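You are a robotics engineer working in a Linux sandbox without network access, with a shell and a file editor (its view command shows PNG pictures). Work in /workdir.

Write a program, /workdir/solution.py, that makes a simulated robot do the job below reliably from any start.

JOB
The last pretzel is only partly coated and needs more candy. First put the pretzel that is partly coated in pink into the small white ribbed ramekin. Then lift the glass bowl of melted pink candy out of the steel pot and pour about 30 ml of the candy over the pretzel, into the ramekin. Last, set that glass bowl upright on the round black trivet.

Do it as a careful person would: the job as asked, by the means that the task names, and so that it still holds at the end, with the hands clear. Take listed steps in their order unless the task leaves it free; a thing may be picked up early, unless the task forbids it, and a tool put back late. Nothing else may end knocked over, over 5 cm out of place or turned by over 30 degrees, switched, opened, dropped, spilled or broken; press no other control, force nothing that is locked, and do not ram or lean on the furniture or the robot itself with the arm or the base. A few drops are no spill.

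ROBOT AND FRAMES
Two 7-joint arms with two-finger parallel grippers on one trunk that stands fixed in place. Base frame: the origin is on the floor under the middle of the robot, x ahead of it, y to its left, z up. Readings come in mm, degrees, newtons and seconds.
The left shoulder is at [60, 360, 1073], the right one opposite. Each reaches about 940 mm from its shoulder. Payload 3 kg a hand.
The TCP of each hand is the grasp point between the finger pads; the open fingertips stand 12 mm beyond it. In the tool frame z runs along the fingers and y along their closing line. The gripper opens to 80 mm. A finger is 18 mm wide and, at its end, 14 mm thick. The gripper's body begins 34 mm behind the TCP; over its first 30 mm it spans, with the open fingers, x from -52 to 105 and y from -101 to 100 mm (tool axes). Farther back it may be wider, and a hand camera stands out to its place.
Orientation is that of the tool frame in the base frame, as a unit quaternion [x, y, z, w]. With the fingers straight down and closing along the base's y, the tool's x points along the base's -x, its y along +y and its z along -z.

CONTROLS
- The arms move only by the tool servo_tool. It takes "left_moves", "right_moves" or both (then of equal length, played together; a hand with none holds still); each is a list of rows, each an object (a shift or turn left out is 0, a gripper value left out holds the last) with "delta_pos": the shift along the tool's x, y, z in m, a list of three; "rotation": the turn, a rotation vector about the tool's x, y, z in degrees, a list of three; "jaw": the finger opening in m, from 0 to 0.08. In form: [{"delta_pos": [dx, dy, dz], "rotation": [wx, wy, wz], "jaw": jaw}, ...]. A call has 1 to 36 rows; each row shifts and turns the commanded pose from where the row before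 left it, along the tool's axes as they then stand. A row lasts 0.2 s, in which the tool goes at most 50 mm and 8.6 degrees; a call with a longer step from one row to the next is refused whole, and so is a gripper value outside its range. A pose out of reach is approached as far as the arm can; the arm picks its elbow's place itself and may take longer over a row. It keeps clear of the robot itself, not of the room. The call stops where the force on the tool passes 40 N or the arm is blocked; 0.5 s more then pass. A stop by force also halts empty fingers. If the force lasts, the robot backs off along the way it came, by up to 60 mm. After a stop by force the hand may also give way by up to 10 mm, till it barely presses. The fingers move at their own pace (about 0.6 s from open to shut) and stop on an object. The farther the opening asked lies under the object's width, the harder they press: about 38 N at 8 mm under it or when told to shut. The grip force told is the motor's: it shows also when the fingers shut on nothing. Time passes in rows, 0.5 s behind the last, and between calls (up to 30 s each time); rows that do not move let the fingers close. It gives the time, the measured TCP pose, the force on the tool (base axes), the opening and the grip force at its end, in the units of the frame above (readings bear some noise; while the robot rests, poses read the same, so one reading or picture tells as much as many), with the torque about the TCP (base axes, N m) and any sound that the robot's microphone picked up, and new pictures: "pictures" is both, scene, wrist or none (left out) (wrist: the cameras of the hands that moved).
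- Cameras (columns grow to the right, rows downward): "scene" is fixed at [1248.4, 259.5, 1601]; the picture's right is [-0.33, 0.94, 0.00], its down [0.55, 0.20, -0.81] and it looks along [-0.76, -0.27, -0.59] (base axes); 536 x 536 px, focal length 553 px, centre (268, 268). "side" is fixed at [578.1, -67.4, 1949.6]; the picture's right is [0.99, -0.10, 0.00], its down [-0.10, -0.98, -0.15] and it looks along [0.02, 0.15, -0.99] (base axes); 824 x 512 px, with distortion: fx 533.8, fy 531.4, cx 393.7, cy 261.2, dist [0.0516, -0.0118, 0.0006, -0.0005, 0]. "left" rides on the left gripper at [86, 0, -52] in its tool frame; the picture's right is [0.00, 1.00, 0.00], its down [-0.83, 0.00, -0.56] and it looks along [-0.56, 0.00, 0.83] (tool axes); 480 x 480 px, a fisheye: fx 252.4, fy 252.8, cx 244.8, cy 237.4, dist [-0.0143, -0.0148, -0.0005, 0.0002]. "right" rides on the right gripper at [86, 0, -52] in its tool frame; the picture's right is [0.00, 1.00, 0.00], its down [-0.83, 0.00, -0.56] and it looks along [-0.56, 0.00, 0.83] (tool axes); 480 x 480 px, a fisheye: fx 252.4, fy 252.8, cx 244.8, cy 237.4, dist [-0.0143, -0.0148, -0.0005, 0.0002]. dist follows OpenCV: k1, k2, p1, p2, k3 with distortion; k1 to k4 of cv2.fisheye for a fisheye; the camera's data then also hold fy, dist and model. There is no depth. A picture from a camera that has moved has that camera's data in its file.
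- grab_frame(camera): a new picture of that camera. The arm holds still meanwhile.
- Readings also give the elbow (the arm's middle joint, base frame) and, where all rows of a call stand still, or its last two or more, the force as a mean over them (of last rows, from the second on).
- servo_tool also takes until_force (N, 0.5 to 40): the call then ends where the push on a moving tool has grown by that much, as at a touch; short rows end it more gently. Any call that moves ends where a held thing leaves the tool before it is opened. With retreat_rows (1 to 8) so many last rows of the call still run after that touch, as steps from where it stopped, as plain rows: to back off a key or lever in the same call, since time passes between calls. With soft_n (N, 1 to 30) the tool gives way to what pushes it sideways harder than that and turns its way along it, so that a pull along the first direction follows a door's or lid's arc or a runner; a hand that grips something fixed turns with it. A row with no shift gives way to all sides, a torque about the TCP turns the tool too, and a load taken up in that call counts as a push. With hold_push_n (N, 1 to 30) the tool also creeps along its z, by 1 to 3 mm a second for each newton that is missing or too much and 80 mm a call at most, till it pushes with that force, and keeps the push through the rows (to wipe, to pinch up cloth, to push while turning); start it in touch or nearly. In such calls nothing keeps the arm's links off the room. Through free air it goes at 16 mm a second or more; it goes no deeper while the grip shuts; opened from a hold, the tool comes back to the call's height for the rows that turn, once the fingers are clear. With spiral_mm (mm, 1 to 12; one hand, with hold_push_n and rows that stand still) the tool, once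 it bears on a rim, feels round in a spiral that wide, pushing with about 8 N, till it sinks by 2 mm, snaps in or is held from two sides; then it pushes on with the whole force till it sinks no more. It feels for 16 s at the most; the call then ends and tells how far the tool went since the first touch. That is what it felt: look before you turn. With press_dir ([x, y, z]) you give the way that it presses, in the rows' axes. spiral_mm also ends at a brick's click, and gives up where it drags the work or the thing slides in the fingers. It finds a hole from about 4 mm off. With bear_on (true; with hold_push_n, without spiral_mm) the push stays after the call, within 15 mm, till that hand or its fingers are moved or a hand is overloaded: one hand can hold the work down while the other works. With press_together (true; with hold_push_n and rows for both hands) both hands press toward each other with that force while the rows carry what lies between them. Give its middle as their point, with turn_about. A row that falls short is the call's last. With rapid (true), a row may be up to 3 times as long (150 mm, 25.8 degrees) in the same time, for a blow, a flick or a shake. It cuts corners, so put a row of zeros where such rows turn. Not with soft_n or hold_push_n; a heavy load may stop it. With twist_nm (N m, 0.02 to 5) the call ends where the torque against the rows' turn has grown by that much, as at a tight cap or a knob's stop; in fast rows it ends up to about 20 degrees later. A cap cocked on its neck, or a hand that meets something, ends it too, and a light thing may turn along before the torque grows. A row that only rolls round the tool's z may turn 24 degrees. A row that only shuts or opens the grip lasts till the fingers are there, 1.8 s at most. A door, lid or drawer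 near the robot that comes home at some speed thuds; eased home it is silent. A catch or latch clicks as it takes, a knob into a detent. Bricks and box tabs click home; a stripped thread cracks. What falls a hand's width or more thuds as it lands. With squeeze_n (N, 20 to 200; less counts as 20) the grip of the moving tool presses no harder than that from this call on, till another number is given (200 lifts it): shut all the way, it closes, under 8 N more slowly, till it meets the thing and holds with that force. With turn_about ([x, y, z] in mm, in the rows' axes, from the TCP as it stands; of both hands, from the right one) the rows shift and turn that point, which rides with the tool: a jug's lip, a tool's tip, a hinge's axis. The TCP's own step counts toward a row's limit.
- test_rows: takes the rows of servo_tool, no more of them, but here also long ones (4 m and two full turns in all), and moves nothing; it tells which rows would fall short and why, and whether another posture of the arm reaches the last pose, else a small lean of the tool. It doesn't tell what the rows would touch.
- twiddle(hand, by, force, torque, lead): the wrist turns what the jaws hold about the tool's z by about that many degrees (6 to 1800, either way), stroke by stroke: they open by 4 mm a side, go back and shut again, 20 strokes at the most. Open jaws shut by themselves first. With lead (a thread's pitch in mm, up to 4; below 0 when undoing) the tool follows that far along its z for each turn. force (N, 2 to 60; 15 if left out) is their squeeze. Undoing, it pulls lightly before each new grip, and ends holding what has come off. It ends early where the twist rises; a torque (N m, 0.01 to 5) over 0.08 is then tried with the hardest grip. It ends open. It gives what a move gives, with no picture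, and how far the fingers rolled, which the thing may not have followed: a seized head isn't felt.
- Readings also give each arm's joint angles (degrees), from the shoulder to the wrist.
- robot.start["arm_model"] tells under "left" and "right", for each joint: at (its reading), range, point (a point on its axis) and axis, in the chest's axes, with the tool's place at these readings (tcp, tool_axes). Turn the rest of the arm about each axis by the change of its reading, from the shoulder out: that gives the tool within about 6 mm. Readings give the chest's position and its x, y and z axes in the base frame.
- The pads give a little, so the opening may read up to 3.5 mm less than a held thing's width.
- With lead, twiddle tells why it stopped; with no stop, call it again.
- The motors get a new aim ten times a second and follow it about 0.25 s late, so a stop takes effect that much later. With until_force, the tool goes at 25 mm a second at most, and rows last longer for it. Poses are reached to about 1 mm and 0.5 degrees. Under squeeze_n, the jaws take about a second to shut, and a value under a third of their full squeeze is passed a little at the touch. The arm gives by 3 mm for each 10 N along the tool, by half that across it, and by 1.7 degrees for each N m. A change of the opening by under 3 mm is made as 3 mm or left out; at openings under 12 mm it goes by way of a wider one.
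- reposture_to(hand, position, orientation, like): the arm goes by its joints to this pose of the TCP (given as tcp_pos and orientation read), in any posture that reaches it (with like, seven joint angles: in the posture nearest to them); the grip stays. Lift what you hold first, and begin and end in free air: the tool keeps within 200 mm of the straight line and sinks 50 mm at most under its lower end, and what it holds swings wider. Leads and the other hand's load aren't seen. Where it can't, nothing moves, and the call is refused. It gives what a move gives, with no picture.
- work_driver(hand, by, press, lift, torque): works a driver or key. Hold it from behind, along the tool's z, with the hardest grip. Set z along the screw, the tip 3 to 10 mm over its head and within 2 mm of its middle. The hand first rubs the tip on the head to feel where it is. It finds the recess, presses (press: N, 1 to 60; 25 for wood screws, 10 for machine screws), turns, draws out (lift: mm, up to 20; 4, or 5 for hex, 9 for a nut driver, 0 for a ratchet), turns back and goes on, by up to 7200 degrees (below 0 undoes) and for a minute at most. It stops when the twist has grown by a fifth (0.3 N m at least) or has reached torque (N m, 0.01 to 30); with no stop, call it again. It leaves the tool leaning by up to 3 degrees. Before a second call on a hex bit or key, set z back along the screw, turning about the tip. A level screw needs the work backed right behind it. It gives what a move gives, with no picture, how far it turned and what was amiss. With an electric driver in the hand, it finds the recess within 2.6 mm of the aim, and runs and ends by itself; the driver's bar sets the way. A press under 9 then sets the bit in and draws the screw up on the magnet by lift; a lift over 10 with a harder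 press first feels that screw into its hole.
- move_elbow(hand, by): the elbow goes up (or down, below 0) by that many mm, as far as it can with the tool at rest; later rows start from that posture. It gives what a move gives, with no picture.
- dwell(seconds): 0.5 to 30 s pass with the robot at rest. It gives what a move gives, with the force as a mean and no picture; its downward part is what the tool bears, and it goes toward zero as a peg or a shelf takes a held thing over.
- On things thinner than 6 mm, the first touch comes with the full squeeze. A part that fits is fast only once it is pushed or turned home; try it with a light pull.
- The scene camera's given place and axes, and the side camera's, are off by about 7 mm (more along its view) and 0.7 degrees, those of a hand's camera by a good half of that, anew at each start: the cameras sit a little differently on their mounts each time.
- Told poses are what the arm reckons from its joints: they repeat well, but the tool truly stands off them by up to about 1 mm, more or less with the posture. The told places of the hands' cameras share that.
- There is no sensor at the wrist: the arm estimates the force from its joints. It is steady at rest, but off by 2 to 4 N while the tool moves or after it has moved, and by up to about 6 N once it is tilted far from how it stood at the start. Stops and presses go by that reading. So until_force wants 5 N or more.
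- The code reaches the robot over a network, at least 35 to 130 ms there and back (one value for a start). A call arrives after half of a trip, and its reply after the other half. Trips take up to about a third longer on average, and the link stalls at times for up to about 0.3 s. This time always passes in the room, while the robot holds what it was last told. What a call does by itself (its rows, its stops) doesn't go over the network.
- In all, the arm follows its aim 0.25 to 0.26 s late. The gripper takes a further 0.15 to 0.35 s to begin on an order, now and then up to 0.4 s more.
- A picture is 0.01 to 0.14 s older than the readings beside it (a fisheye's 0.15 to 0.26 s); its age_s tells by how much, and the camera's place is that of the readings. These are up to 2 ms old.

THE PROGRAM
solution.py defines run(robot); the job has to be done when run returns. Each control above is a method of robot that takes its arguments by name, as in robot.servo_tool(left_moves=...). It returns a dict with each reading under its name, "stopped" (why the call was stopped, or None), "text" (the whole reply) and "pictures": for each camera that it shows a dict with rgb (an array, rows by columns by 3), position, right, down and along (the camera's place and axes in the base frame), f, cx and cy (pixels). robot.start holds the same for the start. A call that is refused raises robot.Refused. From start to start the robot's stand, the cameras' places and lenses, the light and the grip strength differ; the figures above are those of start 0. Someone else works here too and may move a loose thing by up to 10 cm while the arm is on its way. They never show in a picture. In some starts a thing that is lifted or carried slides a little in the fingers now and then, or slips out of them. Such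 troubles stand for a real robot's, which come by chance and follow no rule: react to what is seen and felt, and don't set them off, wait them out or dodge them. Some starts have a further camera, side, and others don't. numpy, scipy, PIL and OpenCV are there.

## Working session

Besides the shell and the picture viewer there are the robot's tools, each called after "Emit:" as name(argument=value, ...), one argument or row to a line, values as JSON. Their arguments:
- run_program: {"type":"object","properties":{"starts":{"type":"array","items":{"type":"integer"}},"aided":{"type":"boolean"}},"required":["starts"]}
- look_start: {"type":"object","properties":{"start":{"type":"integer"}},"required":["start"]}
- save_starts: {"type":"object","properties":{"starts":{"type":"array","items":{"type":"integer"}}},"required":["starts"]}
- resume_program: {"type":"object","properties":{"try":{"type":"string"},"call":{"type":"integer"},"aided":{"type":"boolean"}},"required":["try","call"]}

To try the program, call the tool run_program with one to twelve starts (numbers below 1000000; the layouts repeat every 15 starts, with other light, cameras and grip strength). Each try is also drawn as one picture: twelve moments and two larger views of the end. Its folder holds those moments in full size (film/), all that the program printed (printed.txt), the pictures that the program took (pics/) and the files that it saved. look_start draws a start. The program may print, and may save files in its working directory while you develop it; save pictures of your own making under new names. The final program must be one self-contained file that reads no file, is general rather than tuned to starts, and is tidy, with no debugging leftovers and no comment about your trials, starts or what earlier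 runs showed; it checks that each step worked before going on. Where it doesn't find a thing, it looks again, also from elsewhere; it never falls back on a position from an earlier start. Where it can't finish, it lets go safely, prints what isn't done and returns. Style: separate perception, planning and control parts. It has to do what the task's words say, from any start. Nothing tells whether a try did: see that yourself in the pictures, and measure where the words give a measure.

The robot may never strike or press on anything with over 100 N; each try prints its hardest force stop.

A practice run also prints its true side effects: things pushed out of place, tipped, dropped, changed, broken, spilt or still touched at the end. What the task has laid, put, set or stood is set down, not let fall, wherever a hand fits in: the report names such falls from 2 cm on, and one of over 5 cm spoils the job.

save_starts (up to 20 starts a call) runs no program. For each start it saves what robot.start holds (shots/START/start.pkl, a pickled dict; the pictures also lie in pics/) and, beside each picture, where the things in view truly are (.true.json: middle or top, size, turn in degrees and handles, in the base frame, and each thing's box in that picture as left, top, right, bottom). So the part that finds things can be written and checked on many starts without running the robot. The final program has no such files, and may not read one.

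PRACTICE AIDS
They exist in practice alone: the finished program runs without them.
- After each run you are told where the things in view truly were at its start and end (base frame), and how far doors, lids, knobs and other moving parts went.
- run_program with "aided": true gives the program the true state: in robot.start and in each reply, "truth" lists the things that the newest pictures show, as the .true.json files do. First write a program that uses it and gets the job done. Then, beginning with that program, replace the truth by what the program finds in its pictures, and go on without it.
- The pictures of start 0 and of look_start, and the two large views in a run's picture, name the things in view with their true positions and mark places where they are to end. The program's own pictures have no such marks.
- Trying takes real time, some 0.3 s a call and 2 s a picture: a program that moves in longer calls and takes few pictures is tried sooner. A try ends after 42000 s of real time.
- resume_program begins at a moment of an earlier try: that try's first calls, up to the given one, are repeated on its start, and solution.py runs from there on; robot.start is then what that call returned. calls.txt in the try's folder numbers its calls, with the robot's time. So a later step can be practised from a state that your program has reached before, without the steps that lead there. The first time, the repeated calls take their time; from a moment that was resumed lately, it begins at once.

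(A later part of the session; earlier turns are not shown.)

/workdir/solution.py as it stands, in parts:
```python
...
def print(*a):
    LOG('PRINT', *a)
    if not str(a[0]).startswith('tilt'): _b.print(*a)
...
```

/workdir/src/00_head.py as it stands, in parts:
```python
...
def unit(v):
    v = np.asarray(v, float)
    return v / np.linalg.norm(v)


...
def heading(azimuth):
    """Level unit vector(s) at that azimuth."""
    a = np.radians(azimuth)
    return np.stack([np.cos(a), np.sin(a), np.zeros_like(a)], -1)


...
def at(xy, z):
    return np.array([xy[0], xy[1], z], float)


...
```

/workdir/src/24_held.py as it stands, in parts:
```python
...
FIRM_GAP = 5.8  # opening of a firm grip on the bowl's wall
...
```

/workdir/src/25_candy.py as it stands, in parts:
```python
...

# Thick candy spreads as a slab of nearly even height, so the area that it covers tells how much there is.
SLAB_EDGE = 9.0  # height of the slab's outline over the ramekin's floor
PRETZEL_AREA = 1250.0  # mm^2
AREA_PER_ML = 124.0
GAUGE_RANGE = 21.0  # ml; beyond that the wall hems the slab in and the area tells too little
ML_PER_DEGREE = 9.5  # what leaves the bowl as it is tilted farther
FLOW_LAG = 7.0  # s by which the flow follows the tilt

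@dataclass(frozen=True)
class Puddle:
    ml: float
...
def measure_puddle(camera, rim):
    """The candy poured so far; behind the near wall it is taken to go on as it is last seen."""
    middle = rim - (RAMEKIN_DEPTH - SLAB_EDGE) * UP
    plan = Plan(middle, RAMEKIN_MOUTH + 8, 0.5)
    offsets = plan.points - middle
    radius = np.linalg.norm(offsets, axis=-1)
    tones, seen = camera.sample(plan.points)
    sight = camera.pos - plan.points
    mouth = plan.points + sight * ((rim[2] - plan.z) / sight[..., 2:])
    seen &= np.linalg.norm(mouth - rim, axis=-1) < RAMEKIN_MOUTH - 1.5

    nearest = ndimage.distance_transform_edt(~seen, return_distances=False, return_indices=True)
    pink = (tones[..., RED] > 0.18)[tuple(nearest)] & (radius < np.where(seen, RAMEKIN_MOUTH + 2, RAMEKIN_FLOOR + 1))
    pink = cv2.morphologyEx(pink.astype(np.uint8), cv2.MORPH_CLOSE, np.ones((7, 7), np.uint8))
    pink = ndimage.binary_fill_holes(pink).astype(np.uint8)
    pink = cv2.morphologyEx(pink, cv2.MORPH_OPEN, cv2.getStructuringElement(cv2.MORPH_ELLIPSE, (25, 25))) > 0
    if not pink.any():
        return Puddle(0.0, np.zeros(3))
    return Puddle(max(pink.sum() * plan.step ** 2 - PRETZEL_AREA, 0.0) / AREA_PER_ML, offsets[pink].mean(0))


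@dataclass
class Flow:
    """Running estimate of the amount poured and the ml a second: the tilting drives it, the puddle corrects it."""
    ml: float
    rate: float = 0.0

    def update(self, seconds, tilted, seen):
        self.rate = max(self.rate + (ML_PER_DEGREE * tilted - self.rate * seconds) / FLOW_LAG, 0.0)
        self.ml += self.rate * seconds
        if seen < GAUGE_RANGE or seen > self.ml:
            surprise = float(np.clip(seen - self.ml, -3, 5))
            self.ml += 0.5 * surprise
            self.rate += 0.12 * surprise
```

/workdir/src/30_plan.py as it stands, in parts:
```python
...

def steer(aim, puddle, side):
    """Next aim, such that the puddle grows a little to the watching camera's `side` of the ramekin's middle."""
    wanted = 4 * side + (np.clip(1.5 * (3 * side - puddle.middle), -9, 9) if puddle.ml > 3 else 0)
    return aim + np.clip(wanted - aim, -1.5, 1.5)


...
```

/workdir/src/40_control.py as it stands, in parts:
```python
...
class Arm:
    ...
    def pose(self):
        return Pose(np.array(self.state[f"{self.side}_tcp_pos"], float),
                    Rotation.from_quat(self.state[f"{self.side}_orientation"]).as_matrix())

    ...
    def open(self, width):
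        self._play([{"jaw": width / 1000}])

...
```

```bash
cd /workdir && cat src/50_job.py src/24_held.py
```

```text
# ======================================================================================
# The job
# ======================================================================================

TARGET_ML = 30.0
AFTERFLOW_S = 1.5  # how long the candy runs on once it is seen to be enough
CARRY_HEIGHT = 88.0  # of the bowl over its seat in the pot
ATTEMPTS = 4


class Job:
    """The left hand handles the bowl; the right one handles the pretzel and then watches the pour."""

    def __init__(self, robot):
        state = dict(robot.start)
        self.left, self.right = Arm(robot, "left", state), Arm(robot, "right", state)
        self.first_pictures = state["pictures"]
        self.counter = None
        self.pretzel = self.ramekin = self.trivet = self.candy = self.pot = None  # where each was last seen
        self.fill = None  # height of the candy over the bowl's foot
        self.grip_azimuth = None
        self.hold = None  # the bowl's pose in the left tool's frame, while it is held
        self.usual_hold = None  # what that would be had the bowl not slipped
        self.tilt = 0.0
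        self.aim = np.zeros(3)  # where the spout aims, from the middle of the ramekin
        self.poured = 0.0

    # ---- looking -------------------------------------------------------------------

    def survey(self):
        """Calibrates both hand cameras on the counter and notes roughly where everything is."""
        views, heights = {}, []
        for arm in (self.right, self.left):
            pictures = [self.first_pictures[arm.side]]
            for pose in survey_poses(arm.side):
                arm.move(pose)
                arm.look()
                pictures.append(arm.state["pictures"][arm.side])
            middle = arm.pose.pos + [60, 0, 0]
            rough = find_counter([Camera(p, None, arm.gap) for p in pictures], middle)
            arm.mount, height, agreeing = calibrate(pictures, arm.gap, middle, rough)
            if agreeing < 60:
                raise Mishap(f"the {arm.side} camera does not make out the counter")
            heights.append(height)
            views[arm] = Camera(pictures[-1], arm.mount, arm.gap), middle
        self.counter = float(np.mean(heights))
        camera, middle = views[self.right]
        self.trivet = self.locate(self.right, "trivet", self.see_trivet, middle, camera)
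        self.ramekin = self.locate(self.right, "ramekin", self.see_ramekin, middle, camera)
        self.pretzel = self.locate(self.right, "pretzel", self.see_pretzel, middle, camera)
        camera, middle = views[self.left]
        self.candy = self.locate(self.left, "bowl of candy", self.see_candy, middle, camera)

    def see_trivet(self, camera, near, reach):
        return find_trivet(camera, near, reach, self.counter)

    def see_ramekin(self, camera, near, reach):
        return find_ramekin(camera, near, reach, self.counter)

    def see_candy(self, camera, near, reach):
        return find_candy(camera, near, reach, self.counter + BOWL_RIM_IN_POT - BOWL_HEIGHT)

    def see_pretzel(self, camera, near, reach):
        """The pretzel, at the height of what it lies on."""
        for support, place, radius in ((TRIVET_TOP, self.trivet, TRIVET_RADIUS - 5),
                                       (RAMEKIN_TOP - RAMEKIN_DEPTH, self.ramekin, RAMEKIN_MOUTH), (0, near, np.inf)):
            pretzel = find_pretzel(camera, near, reach, self.counter + support + PRETZEL_THICKNESS / 2)
            if pretzel and level_distance(pretzel.pos, place) < radius:
                return pretzel
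        return None

    def locate(self, arm, name, see, near, camera=None):
        """Finds a thing in the picture given, or else from above its last place and from around that."""
        found = see(camera, near, 280) if camera else None
        level = self.counter + (110 if arm is self.left else 30)
        for spot in search_spots(at(near, level)):
            if found is not None:
                break
            view = view_from_above(arm.side, spot, 215)
            arm.rise_to(view.pos[2] - 30)
            arm.travel(view)
            found = see(arm.look(), spot, 180)
        if found is None:
            raise Mishap(f"the {name} is not to be seen")
        return found

    # ---- the pretzel ---------------------------------------------------------------

    def put_pretzel_into_ramekin(self):
        for _ in range(ATTEMPTS):
            try:
                self.pick_pretzel()
                self.lower_pretzel()
            except Mishap as mishap:
                print(f"Trying the pretzel again: {mishap}.")
                self.let_go_of_pretzel()
            self.ramekin = self.locate(self.right, "ramekin", self.see_ramekin, self.ramekin)
            self.pretzel = self.locate(self.right, "pretzel", self.see_pretzel, self.ramekin, self.right.glance())
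            if level_distance(self.pretzel.pos, self.ramekin) < RAMEKIN_FLOOR - 10:
                return
        raise Mishap("the pretzel could not be put into the ramekin")

    def pick_pretzel(self):
        arm = self.right
        arm.open(58)
        for _ in range(ATTEMPTS):
            aim = self.pretzel
            hover = pretzel_grip(aim).shifted(54 * UP)
            arm.travel(hover, within=4)
            camera = arm.look()
            trivet = self.see_trivet(camera, self.trivet, 130)
            self.trivet = self.trivet if trivet is None else trivet
            self.pretzel = self.locate(arm, "pretzel", self.see_pretzel, aim.pos, camera)
            if level_distance(self.pretzel.pos, aim.pos) < 8 and arm.pose.distance(hover) < 5:
                break
        else:
            raise Mishap("the pretzel does not stay in one place")

        grip = pretzel_grip(self.pretzel)
        arm.move(grip.shifted(14 * UP), step=15, within=3)
        seen = find_pretzel(arm.look(), grip.pos, 25, self.pretzel.pos[2])
        if seen is None or level_distance(seen.pos, self.pretzel.pos) > 8:
            raise Mishap("the pretzel is no longer between the fingers")
        arm.feel_toward(grip.shifted(-7 * UP), force=5, step=1.5)
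        if arm.pose.pos[2] > grip.pos[2] + 6:
            raise Mishap("the fingers met something beside the pretzel")
        arm.move(Pose(at(grip.pos, arm.pose.pos[2] + 1.5), grip.axes))
        if not arm.pinch(36, 22):
            raise Mishap("the fingers missed the pretzel")
        arm.move(arm.pose.shifted(6 * UP), step=3)
        if arm.squeeze < LIGHT_GRIP / 2:
            raise Mishap("the pretzel is loose in the fingers")

    def lower_pretzel(self):
        arm = self.right
        axes = pretzel_grip(self.pretzel).axes
        carry = self.ramekin[2] + 52
        arm.rise_to(carry, step=20)
        for _ in range(ATTEMPTS):
            aim = self.ramekin
            arm.move(Pose(at(aim, carry), axes), step=30, within=4)
            camera = arm.look()
            if arm.squeeze < 1:
                raise Mishap("the pretzel slipped out")
            self.ramekin = self.locate(arm, "ramekin", self.see_ramekin, aim, camera)
            if level_distance(self.ramekin, aim) < 8 and abs(arm.pose.pos[2] - carry) < 5:
                break
        else:
            raise Mishap("the ramekin does not stay in one place")

        mouth = Pose(self.ramekin + 0.4 * COATED_HALF * heading(self.pretzel.azimuth), axes)
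        arm.move(mouth.shifted(24 * UP), step=15, within=3)
        arm.feel_toward(mouth.shifted(-12 * UP), step=4)
        if arm.pose.pos[2] > mouth.pos[2] - 4:
            raise Mishap("the pretzel caught on the ramekin")
        arm.open(arm.gap + LEAST_JAW_STEP)
        arm.move(mouth.shifted(60 * UP), step=12)

    def let_go_of_pretzel(self):
        """Lays a pretzel that is still held back where it came from, and raises the open hand."""
        arm = self.right
        if arm.gap > 15 and arm.squeeze > 1:
            back = pretzel_grip(self.pretzel).shifted(2 * UP)
            if level_distance(arm.pose.pos, back.pos) > 10:
                arm.rise_to(self.ramekin[2] + 45)
                arm.move(Pose(at(back.pos, arm.pose.pos[2]), back.axes))
            arm.feel_toward(back, step=5)
            arm.open(arm.gap + 10)
        arm.rise_to(self.ramekin[2] + 60)
        arm.open(58)

    # ---- the bowl ------------------------------------------------------------------

    def lift_bowl(self):
        self.right.open(0)
        self.right.travel(parked("right", -90))
        self.find_bowl()
        for attempt in range(ATTEMPTS + 1):
            try:
                if attempt >= 2:
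                    self.find_bowl(attempt - 2)
                self.grip_bowl()
                self.left.move(self.bowl_over_pot(10), step=4, spin=1.5)
                self.left.move(self.bowl_over_pot(CARRY_HEIGHT), step=12)
                self.check_hold()
                self.left.move(self.bowl_over_pot(CARRY_HEIGHT), step=8, spin=3)
                return
            except Mishap as mishap:
                print(f"Trying the bowl again: {mishap}.")
                self.leave_bowl_in_pot()
        raise Mishap("the bowl could not be lifted")

    def rim_in_pot(self):
        return at(self.candy, self.counter + BOWL_RIM_IN_POT)

    def bowl_over_pot(self, height):
        """Tool pose that holds the bowl that far above its seat in the pot."""
        return level_bowl(self.rim_in_pot() + height * UP, self.grip_azimuth, self.hold)

    def find_bowl(self, choice=0):
        """Looks at bowl and pot from above and chooses where to grip the rim."""
        for _ in range(ATTEMPTS):
            aim = self.candy
            self.candy = self.locate(self.left, "bowl of candy", self.see_candy, aim)
            if level_distance(self.candy, aim) < 25:
                break
        pot = find_pot(self.left.glance(), self.candy, self.counter)
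        self.pot = at(self.candy if pot is None else pot, self.counter + POT_TOP)
        self.fill = self.candy[2] - (self.rim_in_pot()[2] - BOWL_HEIGHT)
        azimuths = rim_grips(self.rim_in_pot(), self.pot)
        if not azimuths:
            raise Mishap("the bowl is out of reach")
        self.grip_azimuth = azimuths[choice % len(azimuths)]

    def grip_bowl(self):
        """Passes the rim's thick lip with the fingers well apart, then slides them down the wall and shuts them."""
        arm = self.left
        for _ in range(ATTEMPTS):
            aim = self.rim_in_pot()
            arm.move(rim_grip(aim, self.grip_azimuth).shifted(50 * UP), width=32)
            seen = find_candy(arm.look(), aim, 110, aim[2] - BOWL_HEIGHT, [self.fill])
            if seen is not None and level_distance(seen, aim) < 25:
                break
            self.find_bowl()
        else:
            raise Mishap("the bowl does not stay in one place")
        self.candy = seen
        rim = self.rim_in_pot()
        grip = rim_grip(rim, self.grip_azimuth)
        over_lip = grip.shifted(3 * heading(self.grip_azimuth))
        arm.move(over_lip.shifted(20 * UP), step=20, within=3)
        arm.feel_toward(over_lip.shifted(-13 * UP), step=5)
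        if arm.pose.pos[2] > rim[2] - 6:
            raise Mishap("the fingers did not get down over the rim")
        arm.move(Pose(at(grip.pos, arm.pose.pos[2] + 1), grip.axes), width=12.5)
        arm.feel_toward(grip.shifted(-grip_depth(self.fill) * UP), force=8, step=3)
        arm.shut()
        if not (1.5 < arm.gap < 9 and arm.pose.pos[2] < rim[2] - 14):
            raise Mishap("the fingers are not on the bowl's wall")
        self.hold = self.usual_hold = usual_hold(arm.pose, rim, self.grip_azimuth)

    def has_bowl(self):
        return self.hold is not None and self.left.gap > 1.5

    def check_hold(self):
        """Makes sure of the bowl and notes how it now lies in the fingers."""
        camera = self.left.look()
        if not self.has_bowl():
            raise Mishap("the bowl slipped out")
        self.hold = measure_hold(camera, self.usual_hold)

    def leave_bowl_in_pot(self):
        arm = self.left
        if self.has_bowl():
            arm.feel_toward(self.bowl_over_pot(-15), force=10, step=4)
        self.hold = None
        if arm.pose.pos[2] < self.rim_in_pot()[2] + 20:
            arm.open(18)
            arm.rise_to(self.rim_in_pot()[2] + 30, step=15)

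    def carry_bowl_back(self):
        above = self.bowl_over_pot(CARRY_HEIGHT)
        self.left.rise_to(above.pos[2], step=15)
        self.left.move(above, step=22, spin=5)

    # ---- the pour ------------------------------------------------------------------

    def pour_candy(self):
        for _ in range(ATTEMPTS):
            pour, way = self.take_up_watch()
            try:
                for pose in way:
                    self.left.move(pose, step=22, spin=5, within=5)
                self.check_hold()
                self.gauge(self.right.glance())
                self.pour_in_turns(pour)
                return
            except Mishap as mishap:
                if not self.has_bowl():
                    raise
                print(f"Lining up the pour again: {mishap}.")
                self.carry_bowl_back()
        raise Mishap(f"only {self.poured:.0f} ml could be poured")

    def take_up_watch(self):
        """Plans the pour and brings the right camera to where it looks into the ramekin."""
        for _ in range(ATTEMPTS):
            aim = self.ramekin
            plan = plan_pour(self.left.pose, self.hold, aim, self.pot)
            if plan is None:
                raise Mishap("there is no pose from which to pour into the ramekin")
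            watch = plan[0].watch(aim)
            self.right.travel(watch.shifted(50 * UP))
            self.right.move(watch, within=6)
            self.ramekin = self.locate(self.right, "ramekin", self.see_ramekin, aim, self.right.look())
            if level_distance(self.ramekin, aim) < 8 and self.right.pose.distance(watch) < 8:
                return plan
        raise Mishap("the ramekin does not stay in one place")

    def gauge(self, camera):
        """The candy in the ramekin, which has to be where it was."""
        rim, share = fit_ring([camera], self.ramekin, RAMEKIN_RIM, free_height=3, free_radius=0.01)
        if share < 0.4 or np.linalg.norm(rim - self.ramekin) > 6:
            raise Mishap("the ramekin has moved")
        return measure_puddle(camera, rim)

    def pouring_pose(self, pour, tilt):
        return pour.tool(self.ramekin + self.aim, tilt, self.hold)

    def tilt_bowl(self, pour, tilt, pace):
        """Tilts the bowl about its spout, by `pace` degrees a row, and then allows for any slip in the fingers."""
        tilts = np.linspace(self.tilt, tilt, int(np.ceil(abs(tilt - self.tilt) / pace)) + 1)
        self.tilt = tilt
        first, *rest = [self.pouring_pose(pour, t) for t in tilts]
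        self.left.follow(path("left", self.left.pose, first, step=6, spin=2)[:-1] + [first] + rest)
        self.check_hold()
        self.left.move(self.pouring_pose(pour, tilt), step=5, spin=2)

    def pour_in_turns(self, pour):
        """Pours, tips the bowl back to let the candy settle, and tops up while there is too little."""
        self.tilt = READY_TILT
        brink = brink_tilt(self.fill) + self.poured / ML_PER_DEGREE
        try:
            for _ in range(ATTEMPTS + 2):
                self.tilt_bowl(pour, brink, 1.5)
                self.let_candy_run(pour)
                brink = self.tilt - 2
                self.tilt_bowl(pour, self.tilt - 12, 4)
                seen = float(np.median([self.gauge(self.right.look()).ml for _ in range(3)]))
                self.poured = seen if seen < GAUGE_RANGE else max(seen, self.poured)
                if self.poured > TARGET_ML - 4:
                    return
            raise Mishap("too little candy runs out")
        finally:
            if self.has_bowl():
                self.tilt_bowl(pour, READY_TILT - 5, 2.5)

    def let_candy_run(self, pour):
        """Tilts on slowly, keeping the stream on the pretzel, till enough is on its way or the bowl slips."""
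        arm, flow = self.left, Flow(self.poured)
        gap, tilted, then = arm.gap, 0.0, arm.time
        side = unit(at(self.right.pose.pos - self.ramekin, 0))
        while abs(arm.gap - gap) < 1.2:
            puddle = self.gauge(self.right.glance())
            seconds, then = arm.time - then, arm.time
            flow.update(seconds, tilted, puddle.ml)
            self.poured = flow.ml + AFTERFLOW_S * flow.rate
            if self.poured + flow.rate * seconds / 2 > TARGET_ML:
                return
            if self.tilt > STEEPEST_TILT:
                raise Mishap("no more candy runs out")
            before = self.pouring_pose(pour, self.tilt)
            tilted = tilt_speed(flow.rate) * seconds
            self.tilt += tilted
            self.aim = steer(self.aim, puddle, side)
            arm.follow([self.pouring_pose(pour, self.tilt)], before)

    # ---- the trivet ----------------------------------------------------------------

    def set_bowl_on_trivet(self):
        left, right = self.left, self.right
        right.rise_to(self.counter + 160)
        for _ in range(ATTEMPTS):
            right.travel(trivet_watch(self.trivet))
            self.trivet = self.locate(right, "trivet", self.see_trivet, self.trivet, right.look())
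            right.travel(trivet_watch(self.trivet))
            if self.stand_bowl_on_trivet():
                break
            left.rise_to(self.trivet[2] + 115, step=12)
        else:
            raise Mishap("the bowl does not come to stand on the trivet")
        left.open(21)
        self.hold = None
        left.rise_to(left.pose.pos[2] + 60, step=12)
        right.travel(parked("right", -90))
        left.move(view_from_above("left", self.trivet, 240))
        seen = find_candy(left.look(), self.trivet, 120, self.trivet[2])
        if seen is None or level_distance(seen, self.trivet) > 45:
            raise Mishap("the bowl is not seen on the trivet")

    def bowl_over_trivet(self, height):
        stand = plan_set_down(self.trivet, self.hold)
        if stand is None:
            raise Mishap("the trivet is out of reach")
        return stand.shifted(height * UP)

    def stand_bowl_on_trivet(self):
        """Lowers the bowl till it bears on the trivet; tells whether it does."""
        arm = self.left
        arm.rise_to(self.bowl_over_trivet(65).pos[2], step=15)
        for height, step in ((65, 22), (24, 10)):
            arm.move(self.bowl_over_trivet(height), step, spin=4)
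            self.check_hold()
            if self.trivet_has_moved():
                return False
        arm.move(self.bowl_over_trivet(12), step=6, spin=2)
        touched = arm.feel_toward(self.bowl_over_trivet(-14), force=10, step=1.5)
        return touched and not self.trivet_has_moved()

    def trivet_has_moved(self):
        seen = self.see_trivet(self.right.glance(), self.trivet, 120)
        return seen is not None and level_distance(seen, self.trivet) > 12

    # ---- the end -------------------------------------------------------------------

    def let_go(self):
        """Puts what the hands still hold back where it came from."""
        if self.has_bowl():
            self.carry_bowl_back()
            self.leave_bowl_in_pot()
        elif self.left.squeeze > 1:
            self.left.open(21)
        if self.right.gap > 15 and self.right.squeeze > 1:
            self.let_go_of_pretzel()

    def clear_hands(self):
        for arm in (self.left, self.right):
            park = parked(arm.side, _yaw_and_lean(arm.side, arm.pose.axes)[0])
            arm.rise_to(park.pos[2] - 30)
            arm.move(park)


def run(robot):
    job = Job(robot)
    steps = [("finding the things", job.survey),
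             ("putting the pretzel into the ramekin", job.put_pretzel_into_ramekin),
             ("lifting the bowl out of the pot", job.lift_bowl),
             ("pouring the candy", job.pour_candy),
             ("setting the bowl on the trivet", job.set_bowl_on_trivet)]
    try:
        while steps:
            steps[0][1]()
            steps.pop(0)
        print(f"Done, with about {job.poured:.0f} ml of candy poured.")
    except (Mishap, robot.Refused) as mishap:
        print(f"Stopped, because {mishap}. Not done: {'; '.join(name for name, _ in steps)}.")
    try:
        job.let_go()
        job.clear_hands()
    except (Mishap, robot.Refused) as mishap:
        print(f"The hands could not be cleared, because {mishap}.")
# ======================================================================================
# Perception: the bowl in the hand
# ======================================================================================

# The bowl's frame lies in the middle of its rim, with x toward the grip, y toward the spout and z up.
# In the holding hand's camera the pink ends at these arcs: radius, height, azimuths, pink above (1) or below (-1).
BOWL_BORDERS = [(65.0, -4.5, (-35, -100), 1),  # top of the rim
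                (74.0, -6.0, (-35, -100), -1),  # its underside
                (66.0, -63.0, (-10, -60), 1)]  # the foot
FIRM_GAP = 5.8  # opening of a firm grip on the bowl's wall
GIVE_PER_MM = 3.0  # how far the bowl has turned between the pads for each mm that it prises them apart


def _border_contrast(camera, hold, slips, border):
    """For each slip, how clearly the picture shows the border where that slip puts it (0 to 1)."""
    radius, z, azimuths, pink_side = border
    points = radius * heading(np.linspace(*azimuths, 24)) + z * UP
    here, along, pinkward = (camera.project((camera.tool @ hold).place(p))
                             for p in (points, points @ turn(UP, 1), points + pink_side * UP))
    across = (along - here)[:, ::-1] * [1, -1]
    across *= (5 * np.sign((across * (pinkward - here)).sum(1)) / np.linalg.norm(across, axis=1))[:, None]
    turns = rotation_matrix(slips[:, [0, 2, 1]] * [1, 0, 1])
    in_tool = np.einsum("sij,pj->spi", turns, hold.place(points)) + slips[:, None, 2:] * UP
    pixels = camera.project(camera.tool.place(in_tool))
    redness = cv2.GaussianBlur(np.clip((camera.tones[..., RED] - 0.03) / 0.19, 0, 1), (0, 0), 2.5)
    inner, outer, free = (cv2.remap(image, (pixels + way * across).astype(np.float32), None, cv2.INTER_LINEAR)
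                          for image, way in ((redness, 1), (redness, -1), (camera.free, 0)))
    return ((inner - outer) * free).mean(1)


def measure_hold(camera, usual):
    """The bowl's pose in the tool frame, from the picture and the opening of the hand that holds it.

    From its `usual` pose the bowl may have dipped and twisted between the pads and slid along the fingers.
    Its weight dips it while it is level and twists it once it is tilted.
    """
    tilt = np.degrees(np.arcsin(abs((camera.tool @ usual).axes[2, 1])))
    give = GIVE_PER_MM * max(camera.gap - FIRM_GAP, 0) * heading(min(2 * tilt, 80.0))[:2]
    slips = np.mgrid[-4.5:5:1.5, -4.5:5:1.5, -5:20].reshape(3, -1).T + np.append(give, 0)
    score = sum(_border_contrast(camera, usual, slips, border) for border in BOWL_BORDERS)
    score -= 0.1 * np.linalg.norm(slips[:, :2] - give, axis=1) + 0.005 * np.abs(slips[:, 2])
    dip, twist, slide = slips[score.argmax()] if score.max() > 0.4 else (*give, 0.0)
    return Pose(slide * UP, rotation_matrix([dip, 0.0, twist])) @ usual
```

```bash
cd /workdir && cat src/40_control.py dev/wrap.py dev/build.sh; cat dev/pred.py dev/flowdata.py dev/weights.py
```

```text
# ======================================================================================
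# Control
# ======================================================================================

LIGHT_GRIP = 4.0  # N
LEAST_JAW_STEP = 3.5  # the jaws make no smaller move


class Mishap(Exception):
    """A move or a step did not turn out as planned."""


class Arm:
    """One arm with its gripper and camera. `state` holds the latest readings and is shared by both arms."""

    def __init__(self, robot, side, state):
        self.robot, self.side, self.state = robot, side, state
        self.mount = None

    @property
    def pose(self):
        return Pose(np.array(self.state[f"{self.side}_tcp_pos"], float),
                    Rotation.from_quat(self.state[f"{self.side}_orientation"]).as_matrix())

    @property
    def gap(self):
        return self.state[f"{self.side}_finger_gap"]

    @property
    def squeeze(self):
        return self.state[f"{self.side}_gripper_force"]

    @property
    def time(self):
        return self.state["time_s"]

    def _play(self, rows, **options):
        """Runs the rows; returns why they were stopped, if they were."""
        for first in range(0, len(rows), 36):
            self.state.update(self.robot.servo_tool(**{f"{self.side}_moves": rows[first:first + 36]}, **options))
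            if self.state["stopped"]:
                break
        return self.state["stopped"]

    def _rows(self, poses, start):
        steps = [before.inverse() @ after for before, after in zip([start] + poses, poses)]
        return [{"delta_pos": (s.pos / 1000).tolist(), "rotation": rotation_vector(s.axes).tolist()} for s in steps]

    def follow(self, poses, start=None, width=None):
        rows = self._rows(poses, start or self.pose)
        if width is not None:
            rows[0]["jaw"] = width / 1000
        stopped = self._play(rows)
        if stopped:
            raise Mishap(f"the {self.side} arm was stopped: {stopped}")

    def move(self, goal, step=45.0, spin=8.0, within=None, width=None):
        """Straight move through free air, opening to `width`; the tool has to arrive `within` that of the goal."""
        self.follow(path(self.side, self.pose, goal, step, spin), width=width)
        if within and (self.pose.distance(goal) > within or self.pose.angle(goal) > within):
            self.follow(path(self.side, self.pose, goal, step, spin))
            if self.pose.distance(goal) > within or self.pose.angle(goal) > within:
                raise Mishap(f"the {self.side} arm does not reach {np.round(goal.pos)}")

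    def travel(self, goal, within=None):
        *way, last = route(self.side, self.pose, goal)
        for pose in way:
            self.move(pose)
        self.move(last, within=within)

    def rise_to(self, z, step=30.0):
        if self.pose.pos[2] < z:
            self.move(Pose(at(self.pose.pos, z), self.pose.axes), step)

    def feel_toward(self, goal, force=6.0, step=2.5):
        """Slow move that ends at the first touch; tells whether there was one."""
        return bool(self._play(self._rows(path(self.side, self.pose, goal, step), self.pose), until_force=force))

    def open(self, width):
        self._play([{"jaw": width / 1000}])

    def shut(self):
        self._play([{"jaw": 0.0}], squeeze_n=200)

    def pinch(self, widest, narrowest):
        """Shuts a little farther each time, to a light grip that spares a brittle thing; tells if it has one."""
        self.open(widest + LEAST_JAW_STEP)
        for width in np.arange(widest, narrowest, -1.2):
            self._play([{"jaw": width / 1000}], squeeze_n=20)
            if self.squeeze > LIGHT_GRIP:
                return True
            self.open(max(self.gap, width) + LEAST_JAW_STEP)
        return False

    def look(self):
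        """The hand camera's picture, once the hand has come to rest."""
        self._play([{}, {}], pictures="wrist")
        return Camera(self.state["pictures"][self.side], self.mount, self.gap)

    def glance(self):
        """The hand camera's picture at once; for a hand that is at rest already."""
        return Camera(self.robot.grab_frame(camera=self.side)["pictures"][self.side], self.mount, self.gap)




# ---------------- development wrapper (not part of the final program) ----------------
import pickle as _pk, builtins as _b, sys as _sys, traceback as _tb
_log = open('log.txt', 'w')
def LOG(*a):
    _log.write(' '.join(str(x) for x in a) + '\n'); _log.flush()
def print(*a):
    LOG('PRINT', *a)
    if not str(a[0]).startswith('tilt'): _b.print(*a)
_count = [0]; _job = [None]
class _Spy:
    def __init__(s, robot): s.r = robot; s.start = robot.start; s.Refused = robot.Refused; s.n = 0; s.last = dict(robot.start)
    def __getattr__(s, name):
        f = getattr(s.r, name)
        def call(**kw):
            r = f(**kw); s.n += 1; s.last.update(r)
            who = [fr.name for fr in _tb.extract_stack()[:-1] if fr.name not in ('_play', 'follow', 'call')][-2:]
            sides = [h for h in ('left', 'right') if h + '_moves' in kw]
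            for h in sides:
                p = Pose(np.array(r[h + '_tcp_pos']), Rotation.from_quat(r[h + '_orientation']).as_matrix())
                yaw, lean = _yaw_and_lean(h, p.axes)
                LOG(s.n, '/'.join(who), h[0], len(kw[h + '_moves']), 't%.1f' % r['time_s'], p.pos.tolist(), 'yaw %.1f' % yaw, np.round(lean[:2], 1).tolist(), 'F', r[h + '_wrist_force'], 'gap', r[h + '_finger_gap'], r[h + '_gripper_force'], 'spare %.0f' % spare_reach(h, p), r['stopped'] or '')
            for c, p in r.get('pictures', {}).items():
                j = _job[0]
                extra = dict(truth=r.get('truth'), t=s.last['time_s'], who=who, gap=s.last[c + '_finger_gap'], mount=getattr(j, c).mount if j else None, counter=j.counter,
                             left=(s.last['left_tcp_pos'], s.last['left_orientation']), hold=None if j.hold is None else (j.usual_hold.pos, j.usual_hold.axes), held=None if j.hold is None else (j.hold.pos, j.hold.axes), aim=j.aim, ramekin=j.ramekin, tilt=j.tilt, trivet=j.trivet, job=dict(fill=j.fill, candy=j.candy, pot=j.pot, grip_azimuth=j.grip_azimuth))
                _pk.dump(dict(p, **extra), open('k_%03d_%s.pkl' % (s.n, c), 'wb'))
                T = {t['name']: t for t in r.get('truth') or []}
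                LOG(s.n, '/'.join(who), 'PIC', c, *['%s %s y%s t%s' % (n[:5], T[n]['centre'], T[n]['yaw'], T[n]['tilt']) for n in ('pink dipped pretzel', 'ramekin', 'glass dipping bowl', 'trivet') if n in T])
            return r
        return call
_init = Job.__init__
def _init2(self, robot):
    _init(self, robot); _job[0] = self
Job.__init__ = _init2
def WEIGH(job):
    R = job.right; Q = DOWN; R.open(22)
    R.rise_to(1130); R.travel(view_from_above('right', at(job.ramekin, 945), 215)); k = job.see_ramekin(R.look(), job.ramekin, 60)
    if k is None: k = job.ramekin
    scale = np.array([_x0[0] + 25, -565])
    g = np.array([k[0], k[1] + 42, 953.])
    R.rise_to(1130); R.travel(Pose(g + [0, 0, 160], Q)); R.move(Pose(g + [0, 0, 30], Q)); R.move(Pose(g, Q), step=8)
    R.shut(); R.move(Pose(g + [0, 0, 130], Q), step=15)
    h = np.array([scale[0] + 15, scale[1] + 42, 953. + 19])
    R.move(Pose(h + [0, 0, 111], Q), step=25); R.move(Pose(h + [0, 0, 30], Q), step=25); R.feel_toward(Pose(h - [0, 0, 3], Q), force=8, step=4); R.open(22); R.move(Pose(h + [0, 0, 90], Q))
    c = np.array([scale[0] - 60, scale[1], 933.])
    R.move(view_pose(c + [-60, 0, 150], c, heading(0.), 10)); cam = R.look()
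    from PIL import Image
    Image.fromarray(cam.rgb).save('scale.png')
_upd = Flow.update
def _upd2(self, seconds, tilted, seen):
    _upd(self, seconds, tilted, seen); j = _job[0]
    LOG('POUR t %.1f tilt %.2f raw %.1f ml %.1f rate %.2f aim %s' % (j.left.time, j.tilt, seen, self.ml, self.rate, np.round(j.aim[:2], 1).tolist()))
Flow.update = _upd2
def DRY():
    def dry(self, pour):
        self.tilt = READY_TILT
        self.tilt_bowl(pour, 30, 1.5); self.check_hold(); self.gauge(self.right.glance())
        self.tilt_bowl(pour, 39, 1.5); self.left.robot.dwell(seconds=DEV.get('wait', 1))
        self.check_hold(); self.right.glance(); self.tilt_bowl(pour, 10, 2.5)
    Job.pour_in_turns = dry
_x0 = [0]
_sv = Job.survey
def _sv2(self):
    _sv(self); _x0[0] = 560 + 50 * round((self.trivet[0] - 560) / 50)
    if 'targets' in DEV:
        globals()['TARGET_ML'] = DEV['targets'][int(self.counter * 1e6) % len(DEV['targets'])]; LOG('TARGET', TARGET_ML)
Job.survey = _sv2
_run = run
def run(robot):
    spy = _Spy(robot)
    try:
        _run(spy)
        j = _job[0]; LOG('JOB', j.counter, j.left.mount, j.right.mount, j.fill, j.candy, j.ramekin, j.trivet)
        if DEV.get('weigh'): WEIGH(j)
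    except Exception:
        _b.print(_tb.format_exc()[-900:])
#!/bin/bash
# usage: build.sh [extra python]   (no argument: the final program)
cd /workdir; cat src/[0-9]*.py > solution.py
if [ $# -gt 0 ]; then cat dev/wrap.py >> solution.py; echo "DEV = {}" >> solution.py; echo -e "$1" >> solution.py; fi
python3 -m py_compile solution.py && wc -l solution.py
exec(open('/workdir/dev/flowdata.py').read())
RS=list(GRAMS); F=[flow(r) for r in RS]; V=np.array([GRAMS[r]/1.2 for r in RS])
def g(A): return 0.122*np.maximum(A-1500,0)**(2/3)
def run(D,rng,g1,g2,late,c=8.5,lag=7,after=1.5):
    D=D[D[:,8]>0]; ml=rate=0
    for i in range(1,len(D)):
        dt=D[i,0]-D[i-1,0]; rate=max(rate+(c*(D[i,1]-D[i-1,1])-rate*dt)/lag,0); ml+=rate*dt; seen=g(D[i,3])
        w=1 if (seen<rng or seen>ml) else (late if seen<22 else 0)
        s=w*np.clip(seen-ml,-3,5); ml+=g1*s; rate+=g2*s
    return ml+after*rate
print(*[r[9:] for r in RS]); print(V, '\nfinal gauge',np.array([g(D[-3:,3].mean()) for D in F]))
for a in eval(sys.argv[1]):
    e=np.array([run(D,*a) for D in F])-V; print(a,np.round(e,1),'mean %.1f sd %.2f'%(e[2:].mean(),e[2:].std()))
__name__='x'
exec(open('/workdir/dev/pourpics.py').read())
import os
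src=open('src/25_candy.py').read().replace('    if not pink.any():',"    globals()['AREA']=pink.sum()/4\n    if not pink.any():"); exec(src)
def flow(r,redo=False):
    f='runs/%s/flow.npy'%r
    if redo or not os.path.exists(f):
        R=[]
        for k in pourfiles(r):
            c,p=cam_of(k); m=gauge(c,p)[1]; b=left_of(p)@Pose(*p['held'])
            R.append([p['t'],p['tilt'],np.degrees(np.arccos(b.axes[2,2])),AREA,*m.middle[:2],*p['aim'][:2],'let_candy_run' in p['who'],tr(p)['glass dipping bowl']['tilt'] if p['truth'] else np.nan])
        np.save(f,np.array(R,float))
    return np.load(f)
exec(open('/workdir/dev/weights.py').read())
GRAMS={'020_start30':24,'020_start31':30,'031_start32':46,'031_start34':39,'031_start35':52,'031_start36':51,'031_start37':39}
```

```bash
cd /workdir && cp -r src /tmp/src_031 && python3 - <<'E'
import re
def sub(f,a,b):
    s=open(f).read(); assert s.count(a)==1,(f,a,s.count(a)); open(f,'w').write(s.replace(a,b))
f='src/25_candy.py'
sub(f,'''# Thick candy spreads as a slab of nearly even height, so the area that it covers tells how much there is.
SLAB_EDGE = 9.0  # height of the slab's outline over the ramekin's floor
PRETZEL_AREA = 1250.0  # mm^2
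AREA_PER_ML = 124.0
GAUGE_RANGE = 21.0  # ml; beyond that the wall hems the slab in and the area tells too little
ML_PER_DEGREE = 9.5''','''# Thick candy spreads as a slab around the pretzel, so the area that it covers tells how much there is.
SLAB_EDGE = 9.0  # height of the slab's outline over the ramekin's floor
PRETZEL_AREA = 1500.0  # mm^2
SLAB_SCALE, SLAB_POWER = 0.122, 2 / 3  # from the area beyond the pretzel to ml
GAUGE_RANGE = 22.5  # ml; beyond that the wall hems the slab in and the area tells too little
ML_PER_DEGREE = 8.5''')
sub(f,'''    return Puddle(max(pink.sum() * plan.step ** 2 - PRETZEL_AREA, 0.0) / AREA_PER_ML, offsets[pink].mean(0))
''','''    area = max(pink.sum() * plan.step ** 2 - PRETZEL_AREA, 0.0)
    return Puddle(SLAB_SCALE * area ** SLAB_POWER, offsets[pink].mean(0))
''')
s=open(f).read(); i=s.index('@dataclass\nclass Flow')
s=s[:i]+'''class Flow:
    """Running estimate of the amount poured and the ml a second: the tilting drives it, the puddle corrects it."""

    def __init__(self, settled):
        self.settled = self.ml = settled
        self.rate = 0.0

    def update(self, seconds, tilted, seen):
        self.rate = max(self.rate + (ML_PER_DEGREE * tilted - self.rate * seconds) / FLOW_LAG, 0.0)
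        self.ml += self.rate * seconds
        surprise = float(np.clip(np.clip(self.ml, seen, self._at_most(seen)) - self.ml, -3, 5))
        self.ml += 0.5 * surprise
        self.rate += 0.12 * surprise

    def _at_most(self, seen):
        """Fresh candy heaps up before it spreads, the more so the fuller the ramekin's floor is."""
        if seen > max(19.0, self.settled + 2):
            return np.inf
        return seen + 0.8 * max(seen - max(10.0, self.settled), 0.0)


'''
open(f,'w').write(s)
f='src/30_plan.py'
sub(f,'''def steer(aim, puddle, side):
    """Next aim, such that the puddle grows a little to the watching camera's `side` of the ramekin's middle."""
    wanted = 4 * side + (np.clip(1.5 * (3 * side - puddle.middle), -9, 9) if puddle.ml > 3 else 0)
''','''def steer(aim, puddle):
    """Next aim, such that the puddle grows around the ramekin's middle."""
    wanted = np.clip(-1.5 * puddle.middle, -9, 9) if puddle.ml > 4 else aim
''')
f='src/50_job.py'
sub(f,'''        side = unit(at(self.right.pose.pos - self.ramekin, 0))
''','')
sub(f,'steer(self.aim, puddle, side)','steer(self.aim, puddle)')
f='src/24_held.py'
sub(f,'''FIRM_GAP = 5.8  # opening of a firm grip on the bowl's wall
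GIVE_PER_MM = 3.0  # how far the bowl has turned between the pads for each mm that it prises them apart
''','''FIRM_GAP = 5.6  # opening of a firm grip on the bowl's wall


def _give(gap, tilt):
    """Degrees by which the bowl has dipped and twisted between the pads, from how far it prises them apart.

    Its weight dips it while it is level and twists it once it is tilted.
    """
    prised = max(gap - FIRM_GAP, 0.0)
    return np.array([2.8 * prised, 8.0 * np.sqrt(prised)]) * heading(min(2 * tilt, 80.0))[:2]
''')
sub(f,'''    From its `usual` pose the bowl may have dipped and twisted between the pads and slid along the fingers.
    Its weight dips it while it is level and twists it once it is tilted.
''','''    From its `usual` pose the bowl may have dipped and twisted between the pads and slid along the fingers.
''')
sub(f,'''    tilt = np.degrees(np.arcsin(abs((camera.tool @ usual).axes[2, 1])))
    give = GIVE_PER_MM * max(camera.gap - FIRM_GAP, 0) * heading(min(2 * tilt, 80.0))[:2]
''','''    give = _give(camera.gap, tilt=np.degrees(np.arcsin(abs((camera.tool @ usual).axes[2, 1]))))
''')
E
cat dev/pourpics.py; grep -h "POUR" runs/031_start3[2-7]/log.txt | awk '{print $NF, $(NF-1)}' | tail -3; for s in 32 33 34 35 36 37; do grep -h "POUR" runs/031_start$s/log.txt | tail -1; done
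```

```text
exec(open('/workdir/dev/u.py').read())
def pourfiles(r):
    out=[]
    for f in sorted(glob.glob('runs/%s/k_*_right.pkl'%r)):
        p=pk(f)
        if any(w in('let_candy_run','pour_in_turns','<listcomp>') for w in p['who']): out.append(f)
    return out
def crop(c,rim,R=85,sc=1.6):
    u=c.project(rim-[0,0,8]).astype(int); pad=np.pad(c.rgb,((R,R),(R,R),(0,0)))
    return cv2.resize(pad[u[1]:u[1]+2*R,u[0]:u[0]+2*R],None,fx=sc,fy=sc,interpolation=cv2.INTER_CUBIC)
def gauge(c,p):
    rim,share=fit_ring([c],p['ramekin'],RAMEKIN_RIM,free_height=3,free_radius=0.01); return rim,measure_puddle(c,rim)
if __name__=='__main__':
    ims=[]; n=int(sys.argv[1])
    for r in sys.argv[2:]:
        F=pourfiles(r); D=[]
        for f in F:
            c,p=cam_of(f); rim,m=gauge(c,p); D.append((c,p,rim,m))
        first=next(i for i,d in enumerate(D) if d[3].ml>1.5)
        for i in np.linspace(first-1,len(D)-3,n).round().astype(int):
            c,p,rim,m=D[i]; im=crop(c,rim,R=75,sc=1.5); cv2.putText(im,'%s t%.0f %.0f'%(r[9:],p['t']-D[first][1]['t'],m.ml),(2,12),0,0.45,(0,0,255),1); ims.append(im)
    grid(ims,n,'v/a.png')
-7.6] [-1.3,
-7.9] [-2.0,
-9.1] [-1.9,
POUR t 204.3 tilt 52.47 raw 25.6 ml 28.2 rate 1.47 aim [-1.7, -11.8]
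POUR t 215.4 tilt 55.51 raw 24.8 ml 26.9 rate 1.60 aim [0.8, -5.6]
POUR t 175.6 tilt 50.25 raw 22.4 ml 27.8 rate 1.58 aim [-1.5, -8.4]
POUR t 209.6 tilt 53.39 raw 25.7 ml 27.3 rate 1.39 aim [-1.3, -11.2]
POUR t 188.3 tilt 51.53 raw 23.6 ml 28.2 rate 0.95 aim [2.2, -6.6]
POUR t 192.8 tilt 50.55 raw 23.7 ml 27.3 rate 1.47 aim [-1.9, -9.1]
```

```bash
cd /workdir && dev/build.sh "DEV['weigh']=1" && python3 -c "
exec(open('solution.py').read().split('# ---------------- development')[0])
for g in (5.4,5.8,6.2,7,7.6): print(g,[np.round(_give(g,t),1) for t in (0,15,45)])
"
```

```text
1401 solution.py
5.4 [array([0., 0.]), array([0., 0.]), array([0., 0.])]
5.8 [array([0.6, 0. ]), array([0.5, 1.8]), array([0.1, 3.5])]
6.2 [array([1.7, 0. ]), array([1.5, 3.1]), array([0.3, 6.1])]
7 [array([3.9, 0. ]), array([3.4, 4.7]), array([0.7, 9.3])]
7.6 [array([5.6, 0. ]), array([4.8, 5.7]), array([ 1. , 11.1])]
```

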